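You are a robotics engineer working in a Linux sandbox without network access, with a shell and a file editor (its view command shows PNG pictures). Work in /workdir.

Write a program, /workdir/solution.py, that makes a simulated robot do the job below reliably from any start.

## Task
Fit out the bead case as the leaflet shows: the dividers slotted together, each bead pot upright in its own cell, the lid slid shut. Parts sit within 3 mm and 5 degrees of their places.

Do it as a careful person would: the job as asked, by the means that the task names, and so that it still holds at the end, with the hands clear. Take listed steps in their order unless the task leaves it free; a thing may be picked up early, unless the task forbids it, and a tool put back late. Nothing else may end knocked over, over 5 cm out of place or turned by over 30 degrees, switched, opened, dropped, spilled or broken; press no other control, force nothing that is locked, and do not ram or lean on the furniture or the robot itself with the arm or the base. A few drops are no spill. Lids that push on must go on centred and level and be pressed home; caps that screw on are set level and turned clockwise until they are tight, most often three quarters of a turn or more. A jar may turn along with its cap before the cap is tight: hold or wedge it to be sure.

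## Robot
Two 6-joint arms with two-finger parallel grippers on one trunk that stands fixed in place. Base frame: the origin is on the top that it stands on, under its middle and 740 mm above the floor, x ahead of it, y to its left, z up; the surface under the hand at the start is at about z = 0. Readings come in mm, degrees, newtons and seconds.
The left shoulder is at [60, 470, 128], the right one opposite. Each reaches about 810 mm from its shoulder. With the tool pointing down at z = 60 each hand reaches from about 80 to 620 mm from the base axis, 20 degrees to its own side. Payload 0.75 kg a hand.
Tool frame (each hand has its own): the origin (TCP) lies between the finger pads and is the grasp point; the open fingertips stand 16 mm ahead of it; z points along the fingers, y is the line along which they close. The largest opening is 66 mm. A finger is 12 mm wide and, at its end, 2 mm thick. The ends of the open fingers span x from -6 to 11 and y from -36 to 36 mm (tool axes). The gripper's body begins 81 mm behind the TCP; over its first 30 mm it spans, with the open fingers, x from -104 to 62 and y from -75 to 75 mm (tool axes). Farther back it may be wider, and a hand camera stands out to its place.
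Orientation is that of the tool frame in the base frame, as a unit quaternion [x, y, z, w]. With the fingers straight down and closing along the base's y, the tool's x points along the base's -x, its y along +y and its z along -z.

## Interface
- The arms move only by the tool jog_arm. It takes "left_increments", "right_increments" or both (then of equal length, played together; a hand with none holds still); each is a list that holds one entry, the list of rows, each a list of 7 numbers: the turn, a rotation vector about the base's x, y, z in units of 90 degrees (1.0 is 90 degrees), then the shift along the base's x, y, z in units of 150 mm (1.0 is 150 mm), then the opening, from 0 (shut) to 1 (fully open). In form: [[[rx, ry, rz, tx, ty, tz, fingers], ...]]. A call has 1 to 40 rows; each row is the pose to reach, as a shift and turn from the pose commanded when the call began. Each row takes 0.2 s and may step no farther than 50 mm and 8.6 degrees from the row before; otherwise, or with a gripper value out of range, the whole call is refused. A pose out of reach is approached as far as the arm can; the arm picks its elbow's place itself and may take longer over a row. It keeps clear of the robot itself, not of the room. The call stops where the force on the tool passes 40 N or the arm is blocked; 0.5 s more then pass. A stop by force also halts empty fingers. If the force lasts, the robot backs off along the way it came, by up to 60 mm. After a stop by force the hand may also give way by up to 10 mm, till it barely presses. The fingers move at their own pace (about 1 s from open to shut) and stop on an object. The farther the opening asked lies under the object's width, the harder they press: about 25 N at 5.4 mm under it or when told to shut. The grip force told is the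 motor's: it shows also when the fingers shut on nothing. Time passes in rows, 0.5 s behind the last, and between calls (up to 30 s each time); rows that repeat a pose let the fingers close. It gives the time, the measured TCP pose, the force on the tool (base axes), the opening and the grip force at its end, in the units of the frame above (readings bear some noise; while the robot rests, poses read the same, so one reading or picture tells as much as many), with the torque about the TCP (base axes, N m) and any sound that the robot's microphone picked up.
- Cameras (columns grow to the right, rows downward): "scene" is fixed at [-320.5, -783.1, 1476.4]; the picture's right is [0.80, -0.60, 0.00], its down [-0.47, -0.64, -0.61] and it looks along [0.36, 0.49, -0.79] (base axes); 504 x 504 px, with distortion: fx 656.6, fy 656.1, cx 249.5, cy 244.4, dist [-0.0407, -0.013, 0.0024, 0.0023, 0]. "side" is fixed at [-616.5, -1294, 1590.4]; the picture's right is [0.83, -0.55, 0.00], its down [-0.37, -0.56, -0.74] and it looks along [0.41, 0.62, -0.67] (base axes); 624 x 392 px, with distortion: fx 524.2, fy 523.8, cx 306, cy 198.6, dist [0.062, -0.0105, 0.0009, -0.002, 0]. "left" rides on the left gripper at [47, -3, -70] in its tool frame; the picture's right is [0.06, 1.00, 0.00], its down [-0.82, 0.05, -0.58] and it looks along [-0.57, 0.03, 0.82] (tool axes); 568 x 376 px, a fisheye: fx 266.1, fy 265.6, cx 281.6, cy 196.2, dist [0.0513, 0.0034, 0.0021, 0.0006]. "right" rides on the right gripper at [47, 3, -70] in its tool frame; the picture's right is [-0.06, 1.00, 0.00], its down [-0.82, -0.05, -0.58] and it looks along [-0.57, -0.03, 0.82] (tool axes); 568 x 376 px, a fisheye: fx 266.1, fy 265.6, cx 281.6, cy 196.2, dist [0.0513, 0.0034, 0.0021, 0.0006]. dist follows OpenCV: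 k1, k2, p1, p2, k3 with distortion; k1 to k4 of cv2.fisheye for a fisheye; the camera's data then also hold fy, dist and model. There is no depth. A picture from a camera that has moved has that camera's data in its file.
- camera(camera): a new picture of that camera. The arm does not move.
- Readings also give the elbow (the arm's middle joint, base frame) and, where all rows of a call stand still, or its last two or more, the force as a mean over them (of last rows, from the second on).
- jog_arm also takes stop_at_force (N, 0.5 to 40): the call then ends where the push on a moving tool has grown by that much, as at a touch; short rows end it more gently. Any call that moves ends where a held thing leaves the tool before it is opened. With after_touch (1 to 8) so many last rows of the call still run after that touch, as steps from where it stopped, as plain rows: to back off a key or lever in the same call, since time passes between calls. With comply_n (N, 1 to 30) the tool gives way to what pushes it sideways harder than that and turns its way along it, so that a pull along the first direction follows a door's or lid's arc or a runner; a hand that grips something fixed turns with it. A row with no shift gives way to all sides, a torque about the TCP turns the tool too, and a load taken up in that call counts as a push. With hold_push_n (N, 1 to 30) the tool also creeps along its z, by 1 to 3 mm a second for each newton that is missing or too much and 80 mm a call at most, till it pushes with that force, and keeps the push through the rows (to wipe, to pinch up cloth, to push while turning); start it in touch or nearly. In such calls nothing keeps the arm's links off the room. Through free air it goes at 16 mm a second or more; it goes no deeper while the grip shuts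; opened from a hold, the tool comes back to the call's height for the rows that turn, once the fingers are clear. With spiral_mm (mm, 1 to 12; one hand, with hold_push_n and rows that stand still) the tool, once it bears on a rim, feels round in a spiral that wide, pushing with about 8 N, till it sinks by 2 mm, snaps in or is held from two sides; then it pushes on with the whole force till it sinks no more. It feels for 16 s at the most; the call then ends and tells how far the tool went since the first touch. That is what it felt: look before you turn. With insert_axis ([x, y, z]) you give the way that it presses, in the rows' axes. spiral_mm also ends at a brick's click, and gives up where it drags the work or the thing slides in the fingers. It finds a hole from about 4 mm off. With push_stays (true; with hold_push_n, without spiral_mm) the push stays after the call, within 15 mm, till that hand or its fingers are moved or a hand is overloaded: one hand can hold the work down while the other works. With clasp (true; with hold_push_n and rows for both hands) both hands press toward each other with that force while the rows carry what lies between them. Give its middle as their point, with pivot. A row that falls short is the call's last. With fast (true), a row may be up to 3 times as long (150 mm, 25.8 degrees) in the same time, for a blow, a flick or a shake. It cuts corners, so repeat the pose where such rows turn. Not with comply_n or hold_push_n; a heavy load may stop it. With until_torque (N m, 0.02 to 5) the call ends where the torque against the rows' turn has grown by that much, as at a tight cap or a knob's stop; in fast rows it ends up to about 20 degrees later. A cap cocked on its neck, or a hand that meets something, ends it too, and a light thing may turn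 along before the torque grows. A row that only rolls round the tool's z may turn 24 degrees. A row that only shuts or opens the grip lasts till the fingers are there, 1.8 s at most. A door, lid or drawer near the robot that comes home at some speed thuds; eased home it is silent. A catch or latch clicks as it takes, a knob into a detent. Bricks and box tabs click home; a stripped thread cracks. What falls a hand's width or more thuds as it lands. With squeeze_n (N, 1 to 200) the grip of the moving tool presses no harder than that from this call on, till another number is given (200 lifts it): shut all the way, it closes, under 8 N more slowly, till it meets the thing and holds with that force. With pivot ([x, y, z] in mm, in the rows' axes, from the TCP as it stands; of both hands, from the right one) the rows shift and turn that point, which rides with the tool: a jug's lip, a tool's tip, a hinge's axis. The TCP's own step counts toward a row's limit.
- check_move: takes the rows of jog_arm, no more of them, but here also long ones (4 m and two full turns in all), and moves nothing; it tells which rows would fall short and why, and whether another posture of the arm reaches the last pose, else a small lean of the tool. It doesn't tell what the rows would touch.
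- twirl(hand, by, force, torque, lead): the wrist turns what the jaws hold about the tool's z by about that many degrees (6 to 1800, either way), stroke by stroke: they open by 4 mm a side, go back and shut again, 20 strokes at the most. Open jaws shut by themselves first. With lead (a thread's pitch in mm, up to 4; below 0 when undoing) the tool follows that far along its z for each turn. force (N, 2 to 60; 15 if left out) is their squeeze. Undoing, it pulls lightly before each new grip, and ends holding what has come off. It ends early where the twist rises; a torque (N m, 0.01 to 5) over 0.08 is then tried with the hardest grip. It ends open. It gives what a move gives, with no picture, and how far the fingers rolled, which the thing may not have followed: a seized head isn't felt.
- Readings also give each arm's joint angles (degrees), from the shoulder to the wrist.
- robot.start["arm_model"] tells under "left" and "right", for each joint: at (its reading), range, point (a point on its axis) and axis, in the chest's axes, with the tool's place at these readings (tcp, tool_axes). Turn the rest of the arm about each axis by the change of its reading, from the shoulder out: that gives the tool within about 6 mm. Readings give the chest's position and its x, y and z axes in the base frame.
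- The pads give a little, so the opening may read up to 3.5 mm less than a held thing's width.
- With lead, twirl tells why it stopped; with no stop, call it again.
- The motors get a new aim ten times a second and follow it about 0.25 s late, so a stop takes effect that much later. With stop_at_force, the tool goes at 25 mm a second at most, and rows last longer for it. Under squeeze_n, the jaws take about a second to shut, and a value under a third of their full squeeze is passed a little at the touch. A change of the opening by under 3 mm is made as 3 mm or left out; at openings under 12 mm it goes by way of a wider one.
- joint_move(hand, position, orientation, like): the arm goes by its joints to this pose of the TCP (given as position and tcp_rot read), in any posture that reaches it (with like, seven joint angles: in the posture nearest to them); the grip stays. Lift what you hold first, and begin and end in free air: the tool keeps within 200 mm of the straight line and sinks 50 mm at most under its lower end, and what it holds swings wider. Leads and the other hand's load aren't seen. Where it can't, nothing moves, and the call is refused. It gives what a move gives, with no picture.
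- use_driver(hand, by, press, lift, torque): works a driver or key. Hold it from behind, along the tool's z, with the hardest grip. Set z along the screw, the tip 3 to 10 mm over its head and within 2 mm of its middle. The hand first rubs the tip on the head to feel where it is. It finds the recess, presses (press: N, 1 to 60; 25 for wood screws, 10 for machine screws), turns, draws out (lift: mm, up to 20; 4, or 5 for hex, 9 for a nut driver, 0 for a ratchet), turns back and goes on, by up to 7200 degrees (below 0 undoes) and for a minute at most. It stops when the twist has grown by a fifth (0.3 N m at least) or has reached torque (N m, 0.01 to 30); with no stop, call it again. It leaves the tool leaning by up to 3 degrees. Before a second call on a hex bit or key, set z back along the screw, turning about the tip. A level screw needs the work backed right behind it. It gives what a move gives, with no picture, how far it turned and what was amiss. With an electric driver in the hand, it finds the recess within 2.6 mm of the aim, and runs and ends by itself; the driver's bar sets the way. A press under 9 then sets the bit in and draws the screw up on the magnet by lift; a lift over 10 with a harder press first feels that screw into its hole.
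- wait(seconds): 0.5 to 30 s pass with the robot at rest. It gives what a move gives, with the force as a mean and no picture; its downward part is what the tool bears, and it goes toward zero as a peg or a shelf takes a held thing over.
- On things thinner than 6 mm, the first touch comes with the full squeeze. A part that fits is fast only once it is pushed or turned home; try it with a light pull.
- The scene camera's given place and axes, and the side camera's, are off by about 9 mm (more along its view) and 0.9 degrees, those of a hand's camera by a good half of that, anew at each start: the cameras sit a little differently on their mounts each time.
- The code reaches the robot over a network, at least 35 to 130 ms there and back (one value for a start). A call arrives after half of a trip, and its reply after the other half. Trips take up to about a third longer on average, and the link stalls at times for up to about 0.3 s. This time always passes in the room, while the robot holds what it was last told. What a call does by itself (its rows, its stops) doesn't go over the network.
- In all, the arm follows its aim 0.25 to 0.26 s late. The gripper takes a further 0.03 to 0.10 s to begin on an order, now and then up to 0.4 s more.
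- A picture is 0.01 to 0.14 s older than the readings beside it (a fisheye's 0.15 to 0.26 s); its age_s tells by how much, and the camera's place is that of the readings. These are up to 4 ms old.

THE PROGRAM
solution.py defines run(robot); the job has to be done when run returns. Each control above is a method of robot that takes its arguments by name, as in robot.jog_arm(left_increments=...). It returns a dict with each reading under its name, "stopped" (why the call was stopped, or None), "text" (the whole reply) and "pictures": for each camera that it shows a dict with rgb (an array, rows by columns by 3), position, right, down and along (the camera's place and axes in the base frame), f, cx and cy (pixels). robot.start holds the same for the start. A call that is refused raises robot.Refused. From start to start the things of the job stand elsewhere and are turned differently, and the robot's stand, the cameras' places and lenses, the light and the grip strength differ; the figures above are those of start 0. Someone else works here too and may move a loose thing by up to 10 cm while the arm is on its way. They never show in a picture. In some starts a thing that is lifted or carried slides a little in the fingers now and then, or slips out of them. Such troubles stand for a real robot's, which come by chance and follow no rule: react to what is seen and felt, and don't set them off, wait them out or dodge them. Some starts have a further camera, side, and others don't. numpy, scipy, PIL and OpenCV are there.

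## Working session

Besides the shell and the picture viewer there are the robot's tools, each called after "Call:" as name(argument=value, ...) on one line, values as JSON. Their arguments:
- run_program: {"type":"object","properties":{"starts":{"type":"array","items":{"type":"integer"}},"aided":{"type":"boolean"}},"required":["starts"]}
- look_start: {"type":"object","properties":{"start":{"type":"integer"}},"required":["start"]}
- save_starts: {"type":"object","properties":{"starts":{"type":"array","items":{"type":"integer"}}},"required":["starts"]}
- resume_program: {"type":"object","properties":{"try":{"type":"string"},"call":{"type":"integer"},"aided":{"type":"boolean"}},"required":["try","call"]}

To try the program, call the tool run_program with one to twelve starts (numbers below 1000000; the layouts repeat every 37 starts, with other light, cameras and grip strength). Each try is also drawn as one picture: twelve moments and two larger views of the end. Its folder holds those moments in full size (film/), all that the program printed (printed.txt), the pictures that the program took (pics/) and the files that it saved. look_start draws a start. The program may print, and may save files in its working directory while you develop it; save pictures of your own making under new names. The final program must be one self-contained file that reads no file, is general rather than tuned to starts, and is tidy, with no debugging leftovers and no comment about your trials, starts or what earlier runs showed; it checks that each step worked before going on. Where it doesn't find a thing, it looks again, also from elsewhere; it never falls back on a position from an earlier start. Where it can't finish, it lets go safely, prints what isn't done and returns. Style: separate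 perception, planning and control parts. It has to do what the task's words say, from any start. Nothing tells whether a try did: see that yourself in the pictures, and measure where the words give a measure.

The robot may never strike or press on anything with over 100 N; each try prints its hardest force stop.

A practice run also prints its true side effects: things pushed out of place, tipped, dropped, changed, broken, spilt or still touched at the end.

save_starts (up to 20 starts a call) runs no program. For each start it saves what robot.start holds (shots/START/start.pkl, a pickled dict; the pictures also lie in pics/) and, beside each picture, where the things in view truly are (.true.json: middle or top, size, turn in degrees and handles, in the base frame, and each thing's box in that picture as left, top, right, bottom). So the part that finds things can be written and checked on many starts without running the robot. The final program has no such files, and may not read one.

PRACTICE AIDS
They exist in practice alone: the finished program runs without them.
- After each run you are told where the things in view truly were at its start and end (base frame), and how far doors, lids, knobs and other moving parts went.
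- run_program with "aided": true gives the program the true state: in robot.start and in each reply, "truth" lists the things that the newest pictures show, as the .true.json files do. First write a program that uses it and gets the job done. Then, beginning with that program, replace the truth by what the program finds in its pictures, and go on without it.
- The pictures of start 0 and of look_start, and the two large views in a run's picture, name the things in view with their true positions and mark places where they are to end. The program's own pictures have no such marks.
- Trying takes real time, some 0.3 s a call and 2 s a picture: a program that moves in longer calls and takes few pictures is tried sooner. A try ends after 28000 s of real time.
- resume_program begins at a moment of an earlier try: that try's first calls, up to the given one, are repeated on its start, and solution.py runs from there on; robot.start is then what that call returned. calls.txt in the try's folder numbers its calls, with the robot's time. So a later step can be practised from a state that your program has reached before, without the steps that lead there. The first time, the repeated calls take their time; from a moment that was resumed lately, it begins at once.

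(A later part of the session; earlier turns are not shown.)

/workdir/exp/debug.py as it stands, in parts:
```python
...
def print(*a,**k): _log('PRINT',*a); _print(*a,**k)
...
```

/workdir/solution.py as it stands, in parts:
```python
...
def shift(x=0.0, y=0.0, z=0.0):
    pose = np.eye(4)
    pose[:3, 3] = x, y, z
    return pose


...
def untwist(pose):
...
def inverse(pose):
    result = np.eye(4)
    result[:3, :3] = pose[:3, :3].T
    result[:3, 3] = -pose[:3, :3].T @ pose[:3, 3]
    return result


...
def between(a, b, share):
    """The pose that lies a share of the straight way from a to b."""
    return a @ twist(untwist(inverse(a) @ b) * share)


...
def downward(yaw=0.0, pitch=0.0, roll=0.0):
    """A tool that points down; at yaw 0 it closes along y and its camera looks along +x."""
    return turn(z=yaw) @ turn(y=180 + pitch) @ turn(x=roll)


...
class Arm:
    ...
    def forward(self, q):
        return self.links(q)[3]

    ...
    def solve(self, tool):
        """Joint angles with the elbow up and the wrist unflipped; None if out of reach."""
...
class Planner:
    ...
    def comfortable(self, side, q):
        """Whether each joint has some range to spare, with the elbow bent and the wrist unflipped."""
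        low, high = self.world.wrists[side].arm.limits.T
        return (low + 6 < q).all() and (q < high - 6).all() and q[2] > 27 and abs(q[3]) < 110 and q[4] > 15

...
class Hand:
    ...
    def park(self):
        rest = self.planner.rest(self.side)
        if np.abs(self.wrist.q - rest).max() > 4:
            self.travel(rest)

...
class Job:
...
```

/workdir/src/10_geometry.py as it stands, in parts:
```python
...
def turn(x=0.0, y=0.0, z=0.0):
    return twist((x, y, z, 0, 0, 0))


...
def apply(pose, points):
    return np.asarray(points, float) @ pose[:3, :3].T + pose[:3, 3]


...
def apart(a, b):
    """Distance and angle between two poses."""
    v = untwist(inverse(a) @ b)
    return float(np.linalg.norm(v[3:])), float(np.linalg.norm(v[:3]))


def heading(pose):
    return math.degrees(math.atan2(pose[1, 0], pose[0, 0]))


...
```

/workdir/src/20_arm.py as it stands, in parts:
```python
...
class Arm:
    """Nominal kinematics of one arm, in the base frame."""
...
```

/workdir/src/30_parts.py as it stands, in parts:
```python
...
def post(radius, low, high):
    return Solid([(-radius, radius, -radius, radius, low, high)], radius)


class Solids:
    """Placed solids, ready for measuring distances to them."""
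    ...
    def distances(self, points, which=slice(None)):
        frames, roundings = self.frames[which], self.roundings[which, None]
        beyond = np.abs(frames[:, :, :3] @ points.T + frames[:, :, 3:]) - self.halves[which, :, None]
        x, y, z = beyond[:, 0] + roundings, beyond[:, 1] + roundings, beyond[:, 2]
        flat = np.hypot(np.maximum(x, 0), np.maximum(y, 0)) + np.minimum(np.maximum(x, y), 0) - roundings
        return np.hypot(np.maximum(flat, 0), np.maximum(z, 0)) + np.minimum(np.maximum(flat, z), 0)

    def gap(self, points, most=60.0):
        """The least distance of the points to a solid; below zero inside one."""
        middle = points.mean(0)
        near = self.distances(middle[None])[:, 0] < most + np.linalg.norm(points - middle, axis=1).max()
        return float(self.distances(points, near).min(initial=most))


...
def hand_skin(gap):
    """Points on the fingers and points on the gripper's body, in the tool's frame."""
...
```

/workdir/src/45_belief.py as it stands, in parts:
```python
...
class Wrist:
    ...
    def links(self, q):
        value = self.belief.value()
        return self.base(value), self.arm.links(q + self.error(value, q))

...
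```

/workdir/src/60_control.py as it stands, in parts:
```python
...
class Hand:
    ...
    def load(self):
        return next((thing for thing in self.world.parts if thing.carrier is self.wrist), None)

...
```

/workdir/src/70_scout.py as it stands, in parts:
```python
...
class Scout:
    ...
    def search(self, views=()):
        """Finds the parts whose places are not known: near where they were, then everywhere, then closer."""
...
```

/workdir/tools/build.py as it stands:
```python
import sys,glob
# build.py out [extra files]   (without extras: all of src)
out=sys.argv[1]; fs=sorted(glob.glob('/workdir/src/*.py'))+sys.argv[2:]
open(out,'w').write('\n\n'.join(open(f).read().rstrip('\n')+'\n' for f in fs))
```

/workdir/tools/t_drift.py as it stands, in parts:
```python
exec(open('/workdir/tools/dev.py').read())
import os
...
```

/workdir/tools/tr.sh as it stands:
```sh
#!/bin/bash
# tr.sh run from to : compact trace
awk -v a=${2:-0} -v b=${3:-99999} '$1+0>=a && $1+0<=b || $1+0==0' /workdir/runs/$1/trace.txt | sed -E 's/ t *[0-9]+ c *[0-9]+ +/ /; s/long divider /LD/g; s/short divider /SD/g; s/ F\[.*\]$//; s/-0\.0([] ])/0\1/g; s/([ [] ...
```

```bash
cd /workdir; tools/tr.sh 017_start8 287 385 | grep -v 'slide'; python3 - <<'E'
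import pickle,numpy as np
L=pickle.load(open('runs/017_start8/log.pkl','rb'))
for k,(n,a,r) in enumerate(L):
    ks=[x for x in r if 'out of reach' in x]
    if ks: print(k+287,r[ks[0]],r['left_position'],r['left_joint angles'],len(a['left_increments'][0])); 
E
```

```text
287 === FIT red pot
287 ROUTE red pot left grip[-0.21 -0.09 -0.97] take(c0.01 gap58 room26.9) to[357 53 37] lean0 leave(c0.49 gap41 room2.0)
288 travel r at[332 -432 280] q[8 -16 97 -0 99 8] gap66.0
289 travel l at[336 161 128] q[46 21 81 5 90 -0] gap57.7
290 see red pot 0.78 l0.78 [25.8 171.0 19.8] ax[-0.1 0] TRUE[26 171 20] yaw248 tilt0
292 see red pot 0.81 l0.81 [25.8 171.0 19.9] ax[-0.1 -0.1] TRUE[26 171 20] yaw248 tilt0
294 fingers 0 -> 34.8
296 travel l at[352 49 128] q[60 38 53 -12 94 -91] gap34.8
297 see red pot 0.77 l0.77 [52.6 60.6 88.6] ax[-1.0 -0.8] TRUE[52 61 88] yaw143 tilt0
299 see red pot 0.75 l0.75 [51.4 60.1 51.8] ax[0.1 0] TRUE[50 60 51] yaw143 tilt1
301 see red pot 0.69 l0.69,l0.68 [51.8 61.0 30.5] ax[-0.1 0] TRUE[51 61 30] yaw143 tilt1
307 see red pot 0.58 l0.58,l0.54 [52.1 59.3 25.8] ax[-0.3 0] TRUE[51 60 25] yaw143 tilt1
308 fingers 41 -> 40.8
310 see red pot 0.72 l0.72 [51.6 59.2 25.1] ax[0 0] TRUE[51 60 25] yaw143 tilt0
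310 === FIT orange pot
311 travel l at[190 202 110] q[63 0 113 1 77 2] gap65.8
312 adopt orange pot 0.67 2 [-182.0 217.6 5.6] ax[-57.2 -2.5]
312 cap 7.3
312 ROUTE orange pot left grip[0.71 0.00 -0.71] take(c0.14 gap58 room12.5) to[357 -7 37] lean0 leave(c0.39 gap46 room2.9)
313 travel l at[98 209 105] q[111 -2 129 -42 78 -49] gap58.0
314 see orange pot 0.61 l0.61,l0.61 [-182.3 218.2 5.2] ax[-57.2 -2.7] TRUE[-183 217 6] yaw3 tilt90
318 see orange pot 0.56 l0.56,l0.55 [-182.7 218.6 5.1] ax[-57.2 -2.9] TRUE[-183 217 6] yaw3 tilt90
320 fingers 0 -> 34.3
323 travel l at[350 -9 125] q[74 42 57 -45 83 94] gap34.3
324 see orange pot 0.63 l0.63,l0.64 [52.6 0.6 86.7] ax[0.2 -0.3] TRUE[50 0 87] yaw161 tilt2
326 see orange pot 0.60 l0.60,l0.61 [51.9 1.0 50.4] ax[0.4 -0.1] TRUE[49 0 51] yaw161 tilt3
329 see orange pot 0.39 l0.39,l0.33,l0.50 [51.7 1.6 29.9] ax[0.3 -0.1] TRUE[49 1 31] yaw161 tilt2
332 see case 0.61 l0.61,l0.61 [0.1 -19.6 29.9 -0.2] TRUE[305 -10 41] yaw0
332 see orange pot 0.44 l0.37,l0.44,l0.32 [49.8 -1.2 25.6] ax[0.6 0.6] TRUE[50 -1 26] yaw161 tilt2
333 fingers 46 -> 46.3
335 see orange pot 0.66 l0.66,l0.67 [49.2 -1.9 25.2] ax[0 0.0] TRUE[50 -2 25] yaw161 tilt0
335 ROUTE orange pot right grip[0.00 0.00 -1.00] take(c0.17 gap58 room5.5) to[357 -7 37] lean0 leave(c0.14 gap46 room6.5)
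336 travel l at[329 435 281] q[8 -16 96 -0 99 8] gap66.0
337 travel r at[357 -8 130] q[56 42 44 3 94 58] gap58.0
338 see orange pot 0.61 r0.61,r0.64 [49.3 -1.9 25.2] ax[0 0.0] TRUE[50 -2 25] yaw161 tilt0
341 see orange pot 0.57 r0.57,r0.59 [49.2 -2.0 25.2] ax[0.1 0] TRUE[50 -2 25] yaw161 tilt0
344 fingers 0 -> 34.3
346 travel r at[358 -8 128] q[56 43 43 3 95 58] gap34.3
347 see orange pot 0.67 r0.67,r0.67 [50.5 -0.7 88.1] ax[0.7 0.4] TRUE[51 0 88] yaw161 tilt0
349 see orange pot 0.60 r0.60,r0.60 [51.9 -0.8 52.0] ax[0.3 0.2] TRUE[52 -1 52] yaw161 tilt1
352 see orange pot 0.56 r0.56,r0.56,r0.57 [52.0 -0.3 28.9] ax[0.1 0.1] TRUE[53 0 29] yaw161 tilt1
354 see orange pot 0.60 r0.60,r0.61 [52.5 0.1 25.8] ax[0.1 -0.1] TRUE[53 1 25] yaw161 tilt1
355 fingers 46 -> 46.3
357 see orange pot 0.66 r0.66,r0.66 [52.7 0.4 25.2] ax[-0.1 0] TRUE[53 1 25] yaw162 tilt0
357 === FIT yellow pot
357 ROUTE yellow pot left grip[0.41 0.00 -0.91] take(c0.01 gap58 room26.9) to[358 -67 37] lean0 leave(c0.31 gap46 room2.1)
358 travel r at[332 -432 281] q[8 -16 96 -0 99 8] gap66.0
359 travel l at[452 267 128] q[27 5 107 1 45 -5] gap58.0
360 see yellow pot 0.67 l0.67,l0.69 [152.9 270.8 20.1] ax[-0.2 0] TRUE[153 271 20] yaw-82 tilt0
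362 see yellow pot 0.66 l0.66,l0.66 [152.9 270.8 20.2] ax[-0.2 0] TRUE[153 271 20] yaw-82 tilt0
365 fingers 0 -> 34.3
367 travel l at[353 -65 128] q[66 43 47 -15 72 37] gap34.3
368 see yellow pot 0.65 l0.65,l0.66 [50.6 -59.5 86.2] ax[0.6 0.3] TRUE[51 -60 86] yaw-82 tilt1
370 see yellow pot 0.62 l0.62,l0.62 [52.5 -58.3 54.6] ax[0.2 -0.1] TRUE[53 -58 54] yaw-82 tilt1
374 see yellow pot 0.57 l0.57,l0.59,l0.59 [52.8 -60.0 29.9] ax[0 -0.1] TRUE[54 -60 29] yaw-82 tilt1
380 see yellow pot 0.58 l0.58,l0.59 [52.1 -59.9 25.7] ax[0.3 0] TRUE[53 -60 25] yaw-82 tilt0
381 fingers 46 -> 46.3
383 see yellow pot 0.65 l0.65,l0.65 [53.0 -61.6 25.3] ax[0 0.0] TRUE[53 -62 25] yaw-82 tilt0
383 === FIT green pot
385 travel l at[163 410 128] q[61 -27 141 -18 92 -126] gap66.0
389 row 3 (row 3: the arm would meet the robot's body; short by 3.0 mm and 0.0 degrees) [182.2, 383.3, 88.1] [47.9, -25.0, 0.0, 143.9, -9.8, 74.1, -31.5] 10
398 row 3 (row 3: the arm would meet the robot's body; short by 6.0 mm and 0.0 degrees) [181.6, 384.2, 91.2] [47.7, -25.1, 0.0, 143.4, -9.5, 75.4, -30.7] 10
407 row 3 (row 3: the arm would meet the robot's body; short by 12.0 mm and 0.0 degrees) [180.6, 384.8, 97.8] [48.4, -26.1, 0.0, 142.7, -10.0, 77.2, -31.4] 10
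413 row 3 (row 3: the arm would meet the robot's body; short by 12.0 mm and 0.0 degrees) [180.6, 384.8, 97.3] [48.2, -26.2, 0.0, 142.8, -9.9, 76.9, -32.0] 10
419 row 3 (row 3: the arm would meet the robot's body; short by 5.0 mm and 0.0 degrees) [181.5, 384.3, 90.9] [47.9, -25.3, 0.0, 143.5, -9.8, 75.1, -32.0] 10
426 row 3 (row 3: the arm would meet the robot's body; short by 12.0 mm and 0.0 degrees) [180.6, 384.3, 98.0] [48.2, -25.9, 0.0, 142.5, -9.8, 77.2, -30.9] 10
434 row 3 (row 3: the arm would meet the robot's body; short by 12.0 mm and 0.0 degrees) [180.7, 384.3, 97.4] [47.9, -25.7, 0.0, 142.5, -9.5, 77.2, -31.2] 10
442 row 3 (row 3: the arm would meet the robot's body; short by 12.0 mm and 0.0 degrees) [179.8, 384.3, 97.5] [48.3, -26.2, 0.0, 142.8, -9.6, 76.9, -32.0] 10
448 row 3 (row 3: the arm would meet the robot's body; short by 11.0 mm and 0.0 degrees) [180.6, 383.3, 96.4] [48.5, -25.8, 0.0, 142.7, -9.7, 76.7, -31.9] 10
456 row 3 (row 3: the arm would meet the robot's body; short by 12.0 mm and 0.0 degrees) [180.2, 384.0, 98.0] [48.2, -26.0, 0.0, 142.5, -9.6, 77.2, -32.1] 10
```

```bash
cd /workdir; cat > exp/body.py <<'E'
import pickle
def run(robot):
    job=Job(robot); w=job.world; rng=np.random.default_rng(0); out=[]
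    for h in job.hands.values(): h.park()
    h=job.hands['left']; arm=h.wrist.arm; aim=h.drive.aim
    def row(p): return [*untwist(p@inverse(aim))[:3]/90,*(p-aim)[:3,3]/150,1.0]
    n=0
    while n<500:
        pole=n>=300
        c=np.zeros(2) if pole else arm.shoulder[:2]; a=np.radians(rng.uniform(-10,80) if pole else rng.uniform(-100,30)); d=np.array([math.cos(a),math.sin(a),0])
        att=downward(*rng.uniform((-180,-40,-8),(180,40,8))); z=rng.uniform(25,140)
        p0=shift(*(np.r_[c,z]+d*(260 if not pole else 230)))@att; p1=shift(*(np.r_[c,z]+d*(90 if not pole else 50)))@att
        qs=[arm.solve(between(p0,p1,s)) for s in (0,.3,.6)]
        if any(q is None or not job.planner.comfortable('left',q) for q in qs): continue
        q0=arm.solve(aim); mids=[arm.forward(q0+(qs[0]-q0)*s) for s in (.25,.5,.75)]
        try: r=robot.check_move(left_increments=[[row(p) for p in (*mids,p0,p1)]])
        except robot.Refused as e: r={'text':'REF '+str(e)}
        out.append((p0,p1,r.get('text'))); n+=1
        if n<4: print(r)
    pickle.dump(out,open('body.pkl','wb'))
E
python3 tools/build.py solution.py exp/body.py
```

```text
(no output)
```

Call:
run_program(starts=[8], aided=true)

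```text
start 8: the program ran to its end; ended at 72 s after 504 calls; force stops 0; side effects: none; picture: runs/018_start8/film.png
truly, at the start (base frame, mm): long divider middle [367.0, -255.0, 26.0], turned -90.0 degrees; long divider middle [399.0, -255.0, 26.0], turned -90.0 degrees; short divider middle [431.0, -255.0, 26.0], turned -90.0 degrees; short divider middle [463.0, -255.0, 26.0], turned -90.0 degrees; red bead pot middle [331.0, 161.0, 32.0], turned 158.0 degrees; orange bead pot middle [122.0, 207.0, 18.0], turned -87.0 degrees; yellow bead pot middle [458.0, 261.0, 32.0], turned -172.0 degrees; green bead pot middle [179.0, 389.0, 18.0], turned -173.0 degrees; teal bead pot middle [313.0, 280.0, 32.0], turned -102.0 degrees; blue bead pot middle [205.0, 134.0, 32.0], turned 25.0 degrees; purple bead pot middle [466.0, 17.0, 32.0], turned -91.0 degrees; pink bead pot middle [358.0, 341.0, 32.0], turned 25.0 degrees; white bead pot middle [461.0, 350.0, 32.0], turned 2.0 degrees; sliding lid middle [257.0, -255.0, 31.0], turned -90.0 degrees; wooden bead case middle [305.0, -10.0, 41.0], turned -90.0 degrees; green project board middle [325.0, -40.0, 11.0], turned -90.0 degrees
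truly, at the end (base frame, mm): long divider middle [367.0, -255.0, 26.0], turned -90.0 degrees; long divider middle [399.0, -255.0, 26.0], turned -90.0 degrees; short divider middle [431.0, -255.0, 26.0], turned -90.0 degrees; short divider middle [463.0, -255.0, 26.0], turned -90.0 degrees; red bead pot middle [331.0, 161.0, 32.0], turned 158.0 degrees; orange bead pot middle [122.0, 207.0, 18.0], turned -87.0 degrees; yellow bead pot middle [458.0, 261.0, 32.0], turned -172.0 degrees; green bead pot middle [179.0, 389.0, 18.0], turned -173.0 degrees; teal bead pot middle [313.0, 280.0, 32.0], turned -102.0 degrees; blue bead pot middle [205.0, 134.0, 32.0], turned 25.0 degrees; purple bead pot middle [466.0, 17.0, 32.0], turned -91.0 degrees; pink bead pot middle [358.0, 341.0, 32.0], turned 25.0 degrees; white bead pot middle [461.0, 350.0, 32.0], turned 2.0 degrees; sliding lid middle [257.0, -255.0, 31.0], turned -90.0 degrees
e, 'text': "left hand would fall short: row 5 (row 5: the arm would meet the robot's body; short by 74.0 mm and 0.0 degrees; no clear posture reaches the last pose from here; it does with the tool turned by [1.0, 30.0, -3.0] degrees about the base axes)", 'left hand would fall short': "row 5 (row 5: the arm would meet the robot's body; short by 74.0 mm and 0.0 degrees; no clear posture reaches the last pose from here; it does with the tool turned by [1.0, 30.0, -3.0] degrees about the base axes)", 'truth': [{'name': 'long divider', 'centre': [367.0, -255.0, 26.0], 'size': [175.0, 4.0, 28.0], 'yaw': -90.0, 'tilt': 0, 'foot_top_z': [12.0, 40.0]}, {'name': 'long divider', 'centre': [399.0, -255.0, 26.0], 'size': [175.0, 4.0, 28.0], 'yaw': -90.0, 'tilt': 0, 'foot_top_z': [12.0, 40.0]}, {'name': 'short divider', 'centre': [431.0, -255.0, 26.0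], 'size': [151.0, 4.0, 28.0], 'yaw': -90.0, 'tilt': 0, 'foot_top_z': [12.0, 40.0]}, {'name': 'short divider', 'centre': [463.0, -255.0, 26.0], 'size': [151.0, 4.0, 28.0], 'yaw': -90.0, 'tilt': 0, 'foot_top_z': [12.0, 40.0]}, {'name': 'red bead pot', 'centre': [331.0, 161.0, 32.0], 'size': [36.0, 36.0, 40.0], 'yaw': 158.0, 'tilt': 0, 'foot_top_z': [12.0, 52.0]}, {'name': 'orange bead pot', 'centre': [122.0, 207.0, 18.0], 'size': [36.0, 36.0, 40.0], 'yaw': -87.0, 'tilt': 90, 'foot_top_z': [-7.0, 43.0]}, {'name': 'yellow bead pot', 'centre': [458.0, 261.0, 32.0], 'size': [36.0, 36.0, 40.0], 'yaw': -172.0, 'tilt': 0, 'foot_top_z': [12.0, 52.0]}, {'name': 'green bead pot', 'centre': [179.0, 389.0, 18.0], 'size': [36.0, 36.0, 40.0], 'yaw': -173.0, 'tilt': 90, 'foot_top_z': [-3.0, 39.0]}, {'name': 'teal bead pot', 'centre': [313.0, 280.0, 32.0], 'size': [36.0, 36.0, 40.0], 'yaw': -102.0, 'tilt': 0, 'foot_top_z': [12.0, 52.0]}, {'name': 'blue bead pot', 'centre': [205.0, 134.0, 32.0], 'size': [36.0, 36.0, 40.0], 'yaw': 25.0, 'tilt': 0, 'foot_top_z': [12.0, 52.0]}, {'name': 'purple bead pot', 'centre': [466.0, 17.0, 32.0], 'size': [36.0, 36.0, 40.0], 'yaw': -91.0, 'tilt': 0, 'foot_top_z': [12.0, 52.0]}, {'name': 'pink bead pot', 'centre': [358.0, 341.0, 32.0], 'size': [36.0, 36.0, 40.0], 'yaw': 25.0, 'tilt': 0, 'foot_top_z': [12.0, 52.0]}, {'name': 'white bead pot', 'centre': [461.0, 350.0, 32.0], 'size': [36.0, 36.0, 40.0], 'yaw': 2.0, 'tilt': 0, 'foot_top_z': [12.0, 52.0]}, {'name': 'sliding lid', 'centre': [257.0, -255.0, 31.0], 'size': [184.0, 159.0, 22.0], 'yaw': -90.0, 'tilt': 0, 'foot_top_z': [20.0, 42.0]}], 'pictures': {}}
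```

```bash
cd /workdir; cat > /tmp/t.py <<'E'
exec(open('/workdir/tools/dev.py').read())
import re,collections
D=pickle.load(open('runs/018_start8/body.pkl','rb')); st=pickle.load(open('shots/8/start.pkl','rb')); arm=Arm('left',st)
print(collections.Counter(re.sub(r'[-\d.]+','#',t)[:110] for a,b,t in D).most_common(8))
B=[]
for k,(p0,p1,t) in enumerate(D):
    m=re.search(r"short: row 5 \(row 5: the arm would meet the robot's body; short by ([\d.]+) mm",t)
    if m: s=1-float(m[1])/apart(p0,p1)[0]; B.append((k>=300,between(p0,p1,s),s))
pickle.dump(B,open('view/bound.pkl','wb'))
for pole in (0,1):
    c=np.zeros(2) if pole else arm.shoulder[:2]; rows=[]
    for b,p,s in B:
        if b!=pole or s<.03: continue
        f,body=hand_skin(66); q=arm.solve(p); e,wr,_,_=arm.links(q)
        S=Solids([(shift(),post(60,0,1200))] if pole else [(shift(*c),post(108,0,20)),(shift(*c),post(68,0,165))])
        az=math.degrees(math.atan2(*(p[:2,3]-c)[::-1])); rel=turn(z=-az)@p
        rows.append([np.linalg.norm(p[:2,3]-c),p[2,3],az,heading(rel@turn(y=180)),math.degrees(math.asin(rel[0,2])),math.degrees(math.asin(rel[1,2])),S.gap(apply(p,f)),S.gap(apply(p,body)),S.distances(wr[None]).min(),q[1],q[2],q[4]])
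    R=np.array(rows); print(pole,len(R)); print('r z az yaw outlean sidelean fing body wrist q2 q3 q5'); np.set_printoptions(precision=0)
    m=R[:,6:8].min(1); print(np.percentile(m,[0,5,25,50,75,95,100])); print(R[np.argsort(-m)][:200:8][:22])
E
python3 /tmp/t.py
```

```text
[("left hand would fall short: row # (row #: the arm would meet the robot's body; short by # mm and # degrees; no", 369), ('every row is in reach', 70), ('left hand would fall short: row #, # (row #: joint # at its end (# is at the shoulder); short by # mm and # de', 57), ('left hand would fall short: row #, #, # (row #: joint # at its end (# is at the shoulder); short by # mm and #', 2), ("left hand would fall short: row # (row #: the arm can't take that pose from this posture; short by # mm and # ", 1), ("left hand would fall short: row # (row #: the arm would meet the robot's body; short by # mm and # degrees; an", 1)]
0 231
r z az yaw outlean sidelean fing body wrist q2 q3 q5
[-33. -24. -13.  10.  23.  35.  47.]
[[ 146.   77.   19. -143.  -24.  -11.   47.   50.  186.  -13.  140.   80.]
 [ 204.   25.  -46.   61.   13.   27.   37.   39.  119.  -11.  154.   49.]
 [ 128.   81.  -83.   -4.  -29.    5.   47.   35.  182.  -14.  141.   83.]
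 [ 186.   42.  -31. -112.    7.   28.   30.   35.  129.  -15.  151.   57.]
 [ 163.   69.  -33.   73.   -8.  -29.   28.   37.  165.  -14.  144.   73.]
 [ 167.   43.   30.   69.  -13.  -23.   26.   47.  167.   -9.  144.   67.]
 [ 163.   28.  -26.  -26.    2.   -3.   32.   25.  107.  -25.  156.   47.]
 [ 168.   36.   -9.  -65.  -10.   19.   24.   43.  155.  -11.  146.   62.]
 [ 176.   31.  -68.  -90.    6.    8.   23.   21.  111.  -24.  155.   45.]
 [ 167.   51.  -86.  -32.    8.   -0.   40.   19.  110.  -33.  156.   49.]
 [ 145.   46.    7.  136.  -21.   10.   19.   33.  164.  -11.  144.   69.]
 [ 157.   91.   15.  -86.   -4.  -36.   17.   29.  165.  -17.  144.   80.]
 [ 117.  111.  -79.  147.   -6.   12.   14.   26.  160.  -39.  147.   81.]
 [ 182.   62.   19.   57.   13.    7.   25.   13.  115.  -34.  155.   48.]
 [ 133.   39.   -4.   15.  -24.   -7.   10.   30.  159.  -10.  146.   70.]
 [ 106.  106.  -89.   18.  -12.   -0.   22.    9.  158.  -37.  147.   82.]
 [ 148.   33.   25.  -40.  -21.   28.    6.   47.  174.   -1.  143.   72.]
 [ 142.  104.   17.   36.   10.   -1.   20.    2.  141.  -48.  152.   66.]
 [ 135.   55.  -58.  -22.    2.    1.   22.   -2.  109.  -37.  156.   58.]
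 [ 143.  139.  -51.  -43.   34.  -20.   -4.   -4.  127.  -58.  157.   86.]
 [ 132.  100.  -90.   47.   10.    9.   -8.    4.  133.  -49.  154.   69.]
 [ 102.  121.  -22.   77.  -14.  -30.  -11.   30.  166.  -28.  145.   93.]]
1 139
r z az yaw outlean sidelean fing body wrist q2 q3 q5
[-59. -58. -55. -51. -43. -25. -19.]
[[  77.   39.   10.   24.  -23.  -14.   -5.  -19.  102.   20.  105.   45.]
 [  98.   34.   67.  -83.   -7.   33.  -26.  -12.  105.   23.  104.   71.]
 [  67.   41.   25. -163.  -32.  -10.   -5.  -30.  115.   17.  113.   41.]
 [  58.   42.   60.  171.  -33.    1.   -6.  -34.  108.   10.  124.   26.]
 [ 132.   73.   -4.   25.   34.   17.    3.  -42.    1.   41.   65.   93.]
 [  70.   49.   63.  -21.  -10.   -2.   -6.  -46.   44.   12.  111.   47.]
 [  84.   33.   66. -178.  -14.    7.   16.  -48.   76.   12.  115.   44.]
 [ 118.   44.   18. -174.    1.   -2.   30.  -50.   56.   21.   97.   59.]
 [ 119.   63.   71.  140.   24.  -27.  -40.  -51.   39.   23.   99.   85.]
 [  80.   68.   51.  -89.   -7.  -24.  -51.  -43.   72.    7.  117.   40.]
 [  75.   28.   16. -162.  -12.    3.   -6.  -53.   57.   27.   93.   62.]
 [  87.   38.   66. -140.    7.    3.  -32.  -53.    3.   20.  100.   67.]
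 [  68.   53.   26. -154.    5.   10.  -43.  -54.    2.   30.   82.   80.]
 [  92.   63.   62.  163.   -9.    5.    9.  -55.   65.   10.  110.   55.]
 [  81.  111.   28. -107.    6.   -0.  -56.  -54.   -1.   19.   87.   77.]
 [  98.   78.    5.  -15.   26.   -8.  -12.  -57.  -31.   23.   91.   66.]
 [  90.   92.   57. -165.   27.   13.  -35.  -58.  -16.   31.   76.  103.]
 [  89.  104.   48.   12.   35.    8.  -23.  -59.  -21.   35.   69.  109.]]
```

```bash
cd /workdir && ls && wc -l src/*.py exp/*.py && cat tools/mk.sh
```

```text
__pycache__
exp
pics
runs
shots
solution.py
src
start0
tools
view
    17 src/00_head.py
    74 src/10_geometry.py
    79 src/20_arm.py
   251 src/30_parts.py
   192 src/40_vision.py
   162 src/45_belief.py
   322 src/50_world.py
   283 src/55_planner.py
   178 src/60_control.py
   176 src/70_scout.py
   177 src/80_job.py
    28 exp/base.py
    20 exp/body.py
    44 exp/collect.py
    26 exp/ctl.py
   113 exp/debug.py
    13 exp/jm.py
    25 exp/kin.py
    10 exp/rec.py
  2190 total
#!/bin/bash
# mk.sh [STOP name|-] [RESUME state file]
cd /workdir; python3 tools/build.py solution.py exp/debug.py $EXTRA
[ -n "$1" ] && [ "$1" != "-" ] && sed -i "s|^STOP=None|STOP='$1'|" solution.py
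[ -n "$2" ] && sed -i "s|^RESUME=None|RESUME='$2'|" solution.py
python3 -m py_compile solution.py && wc -l solution.py
```

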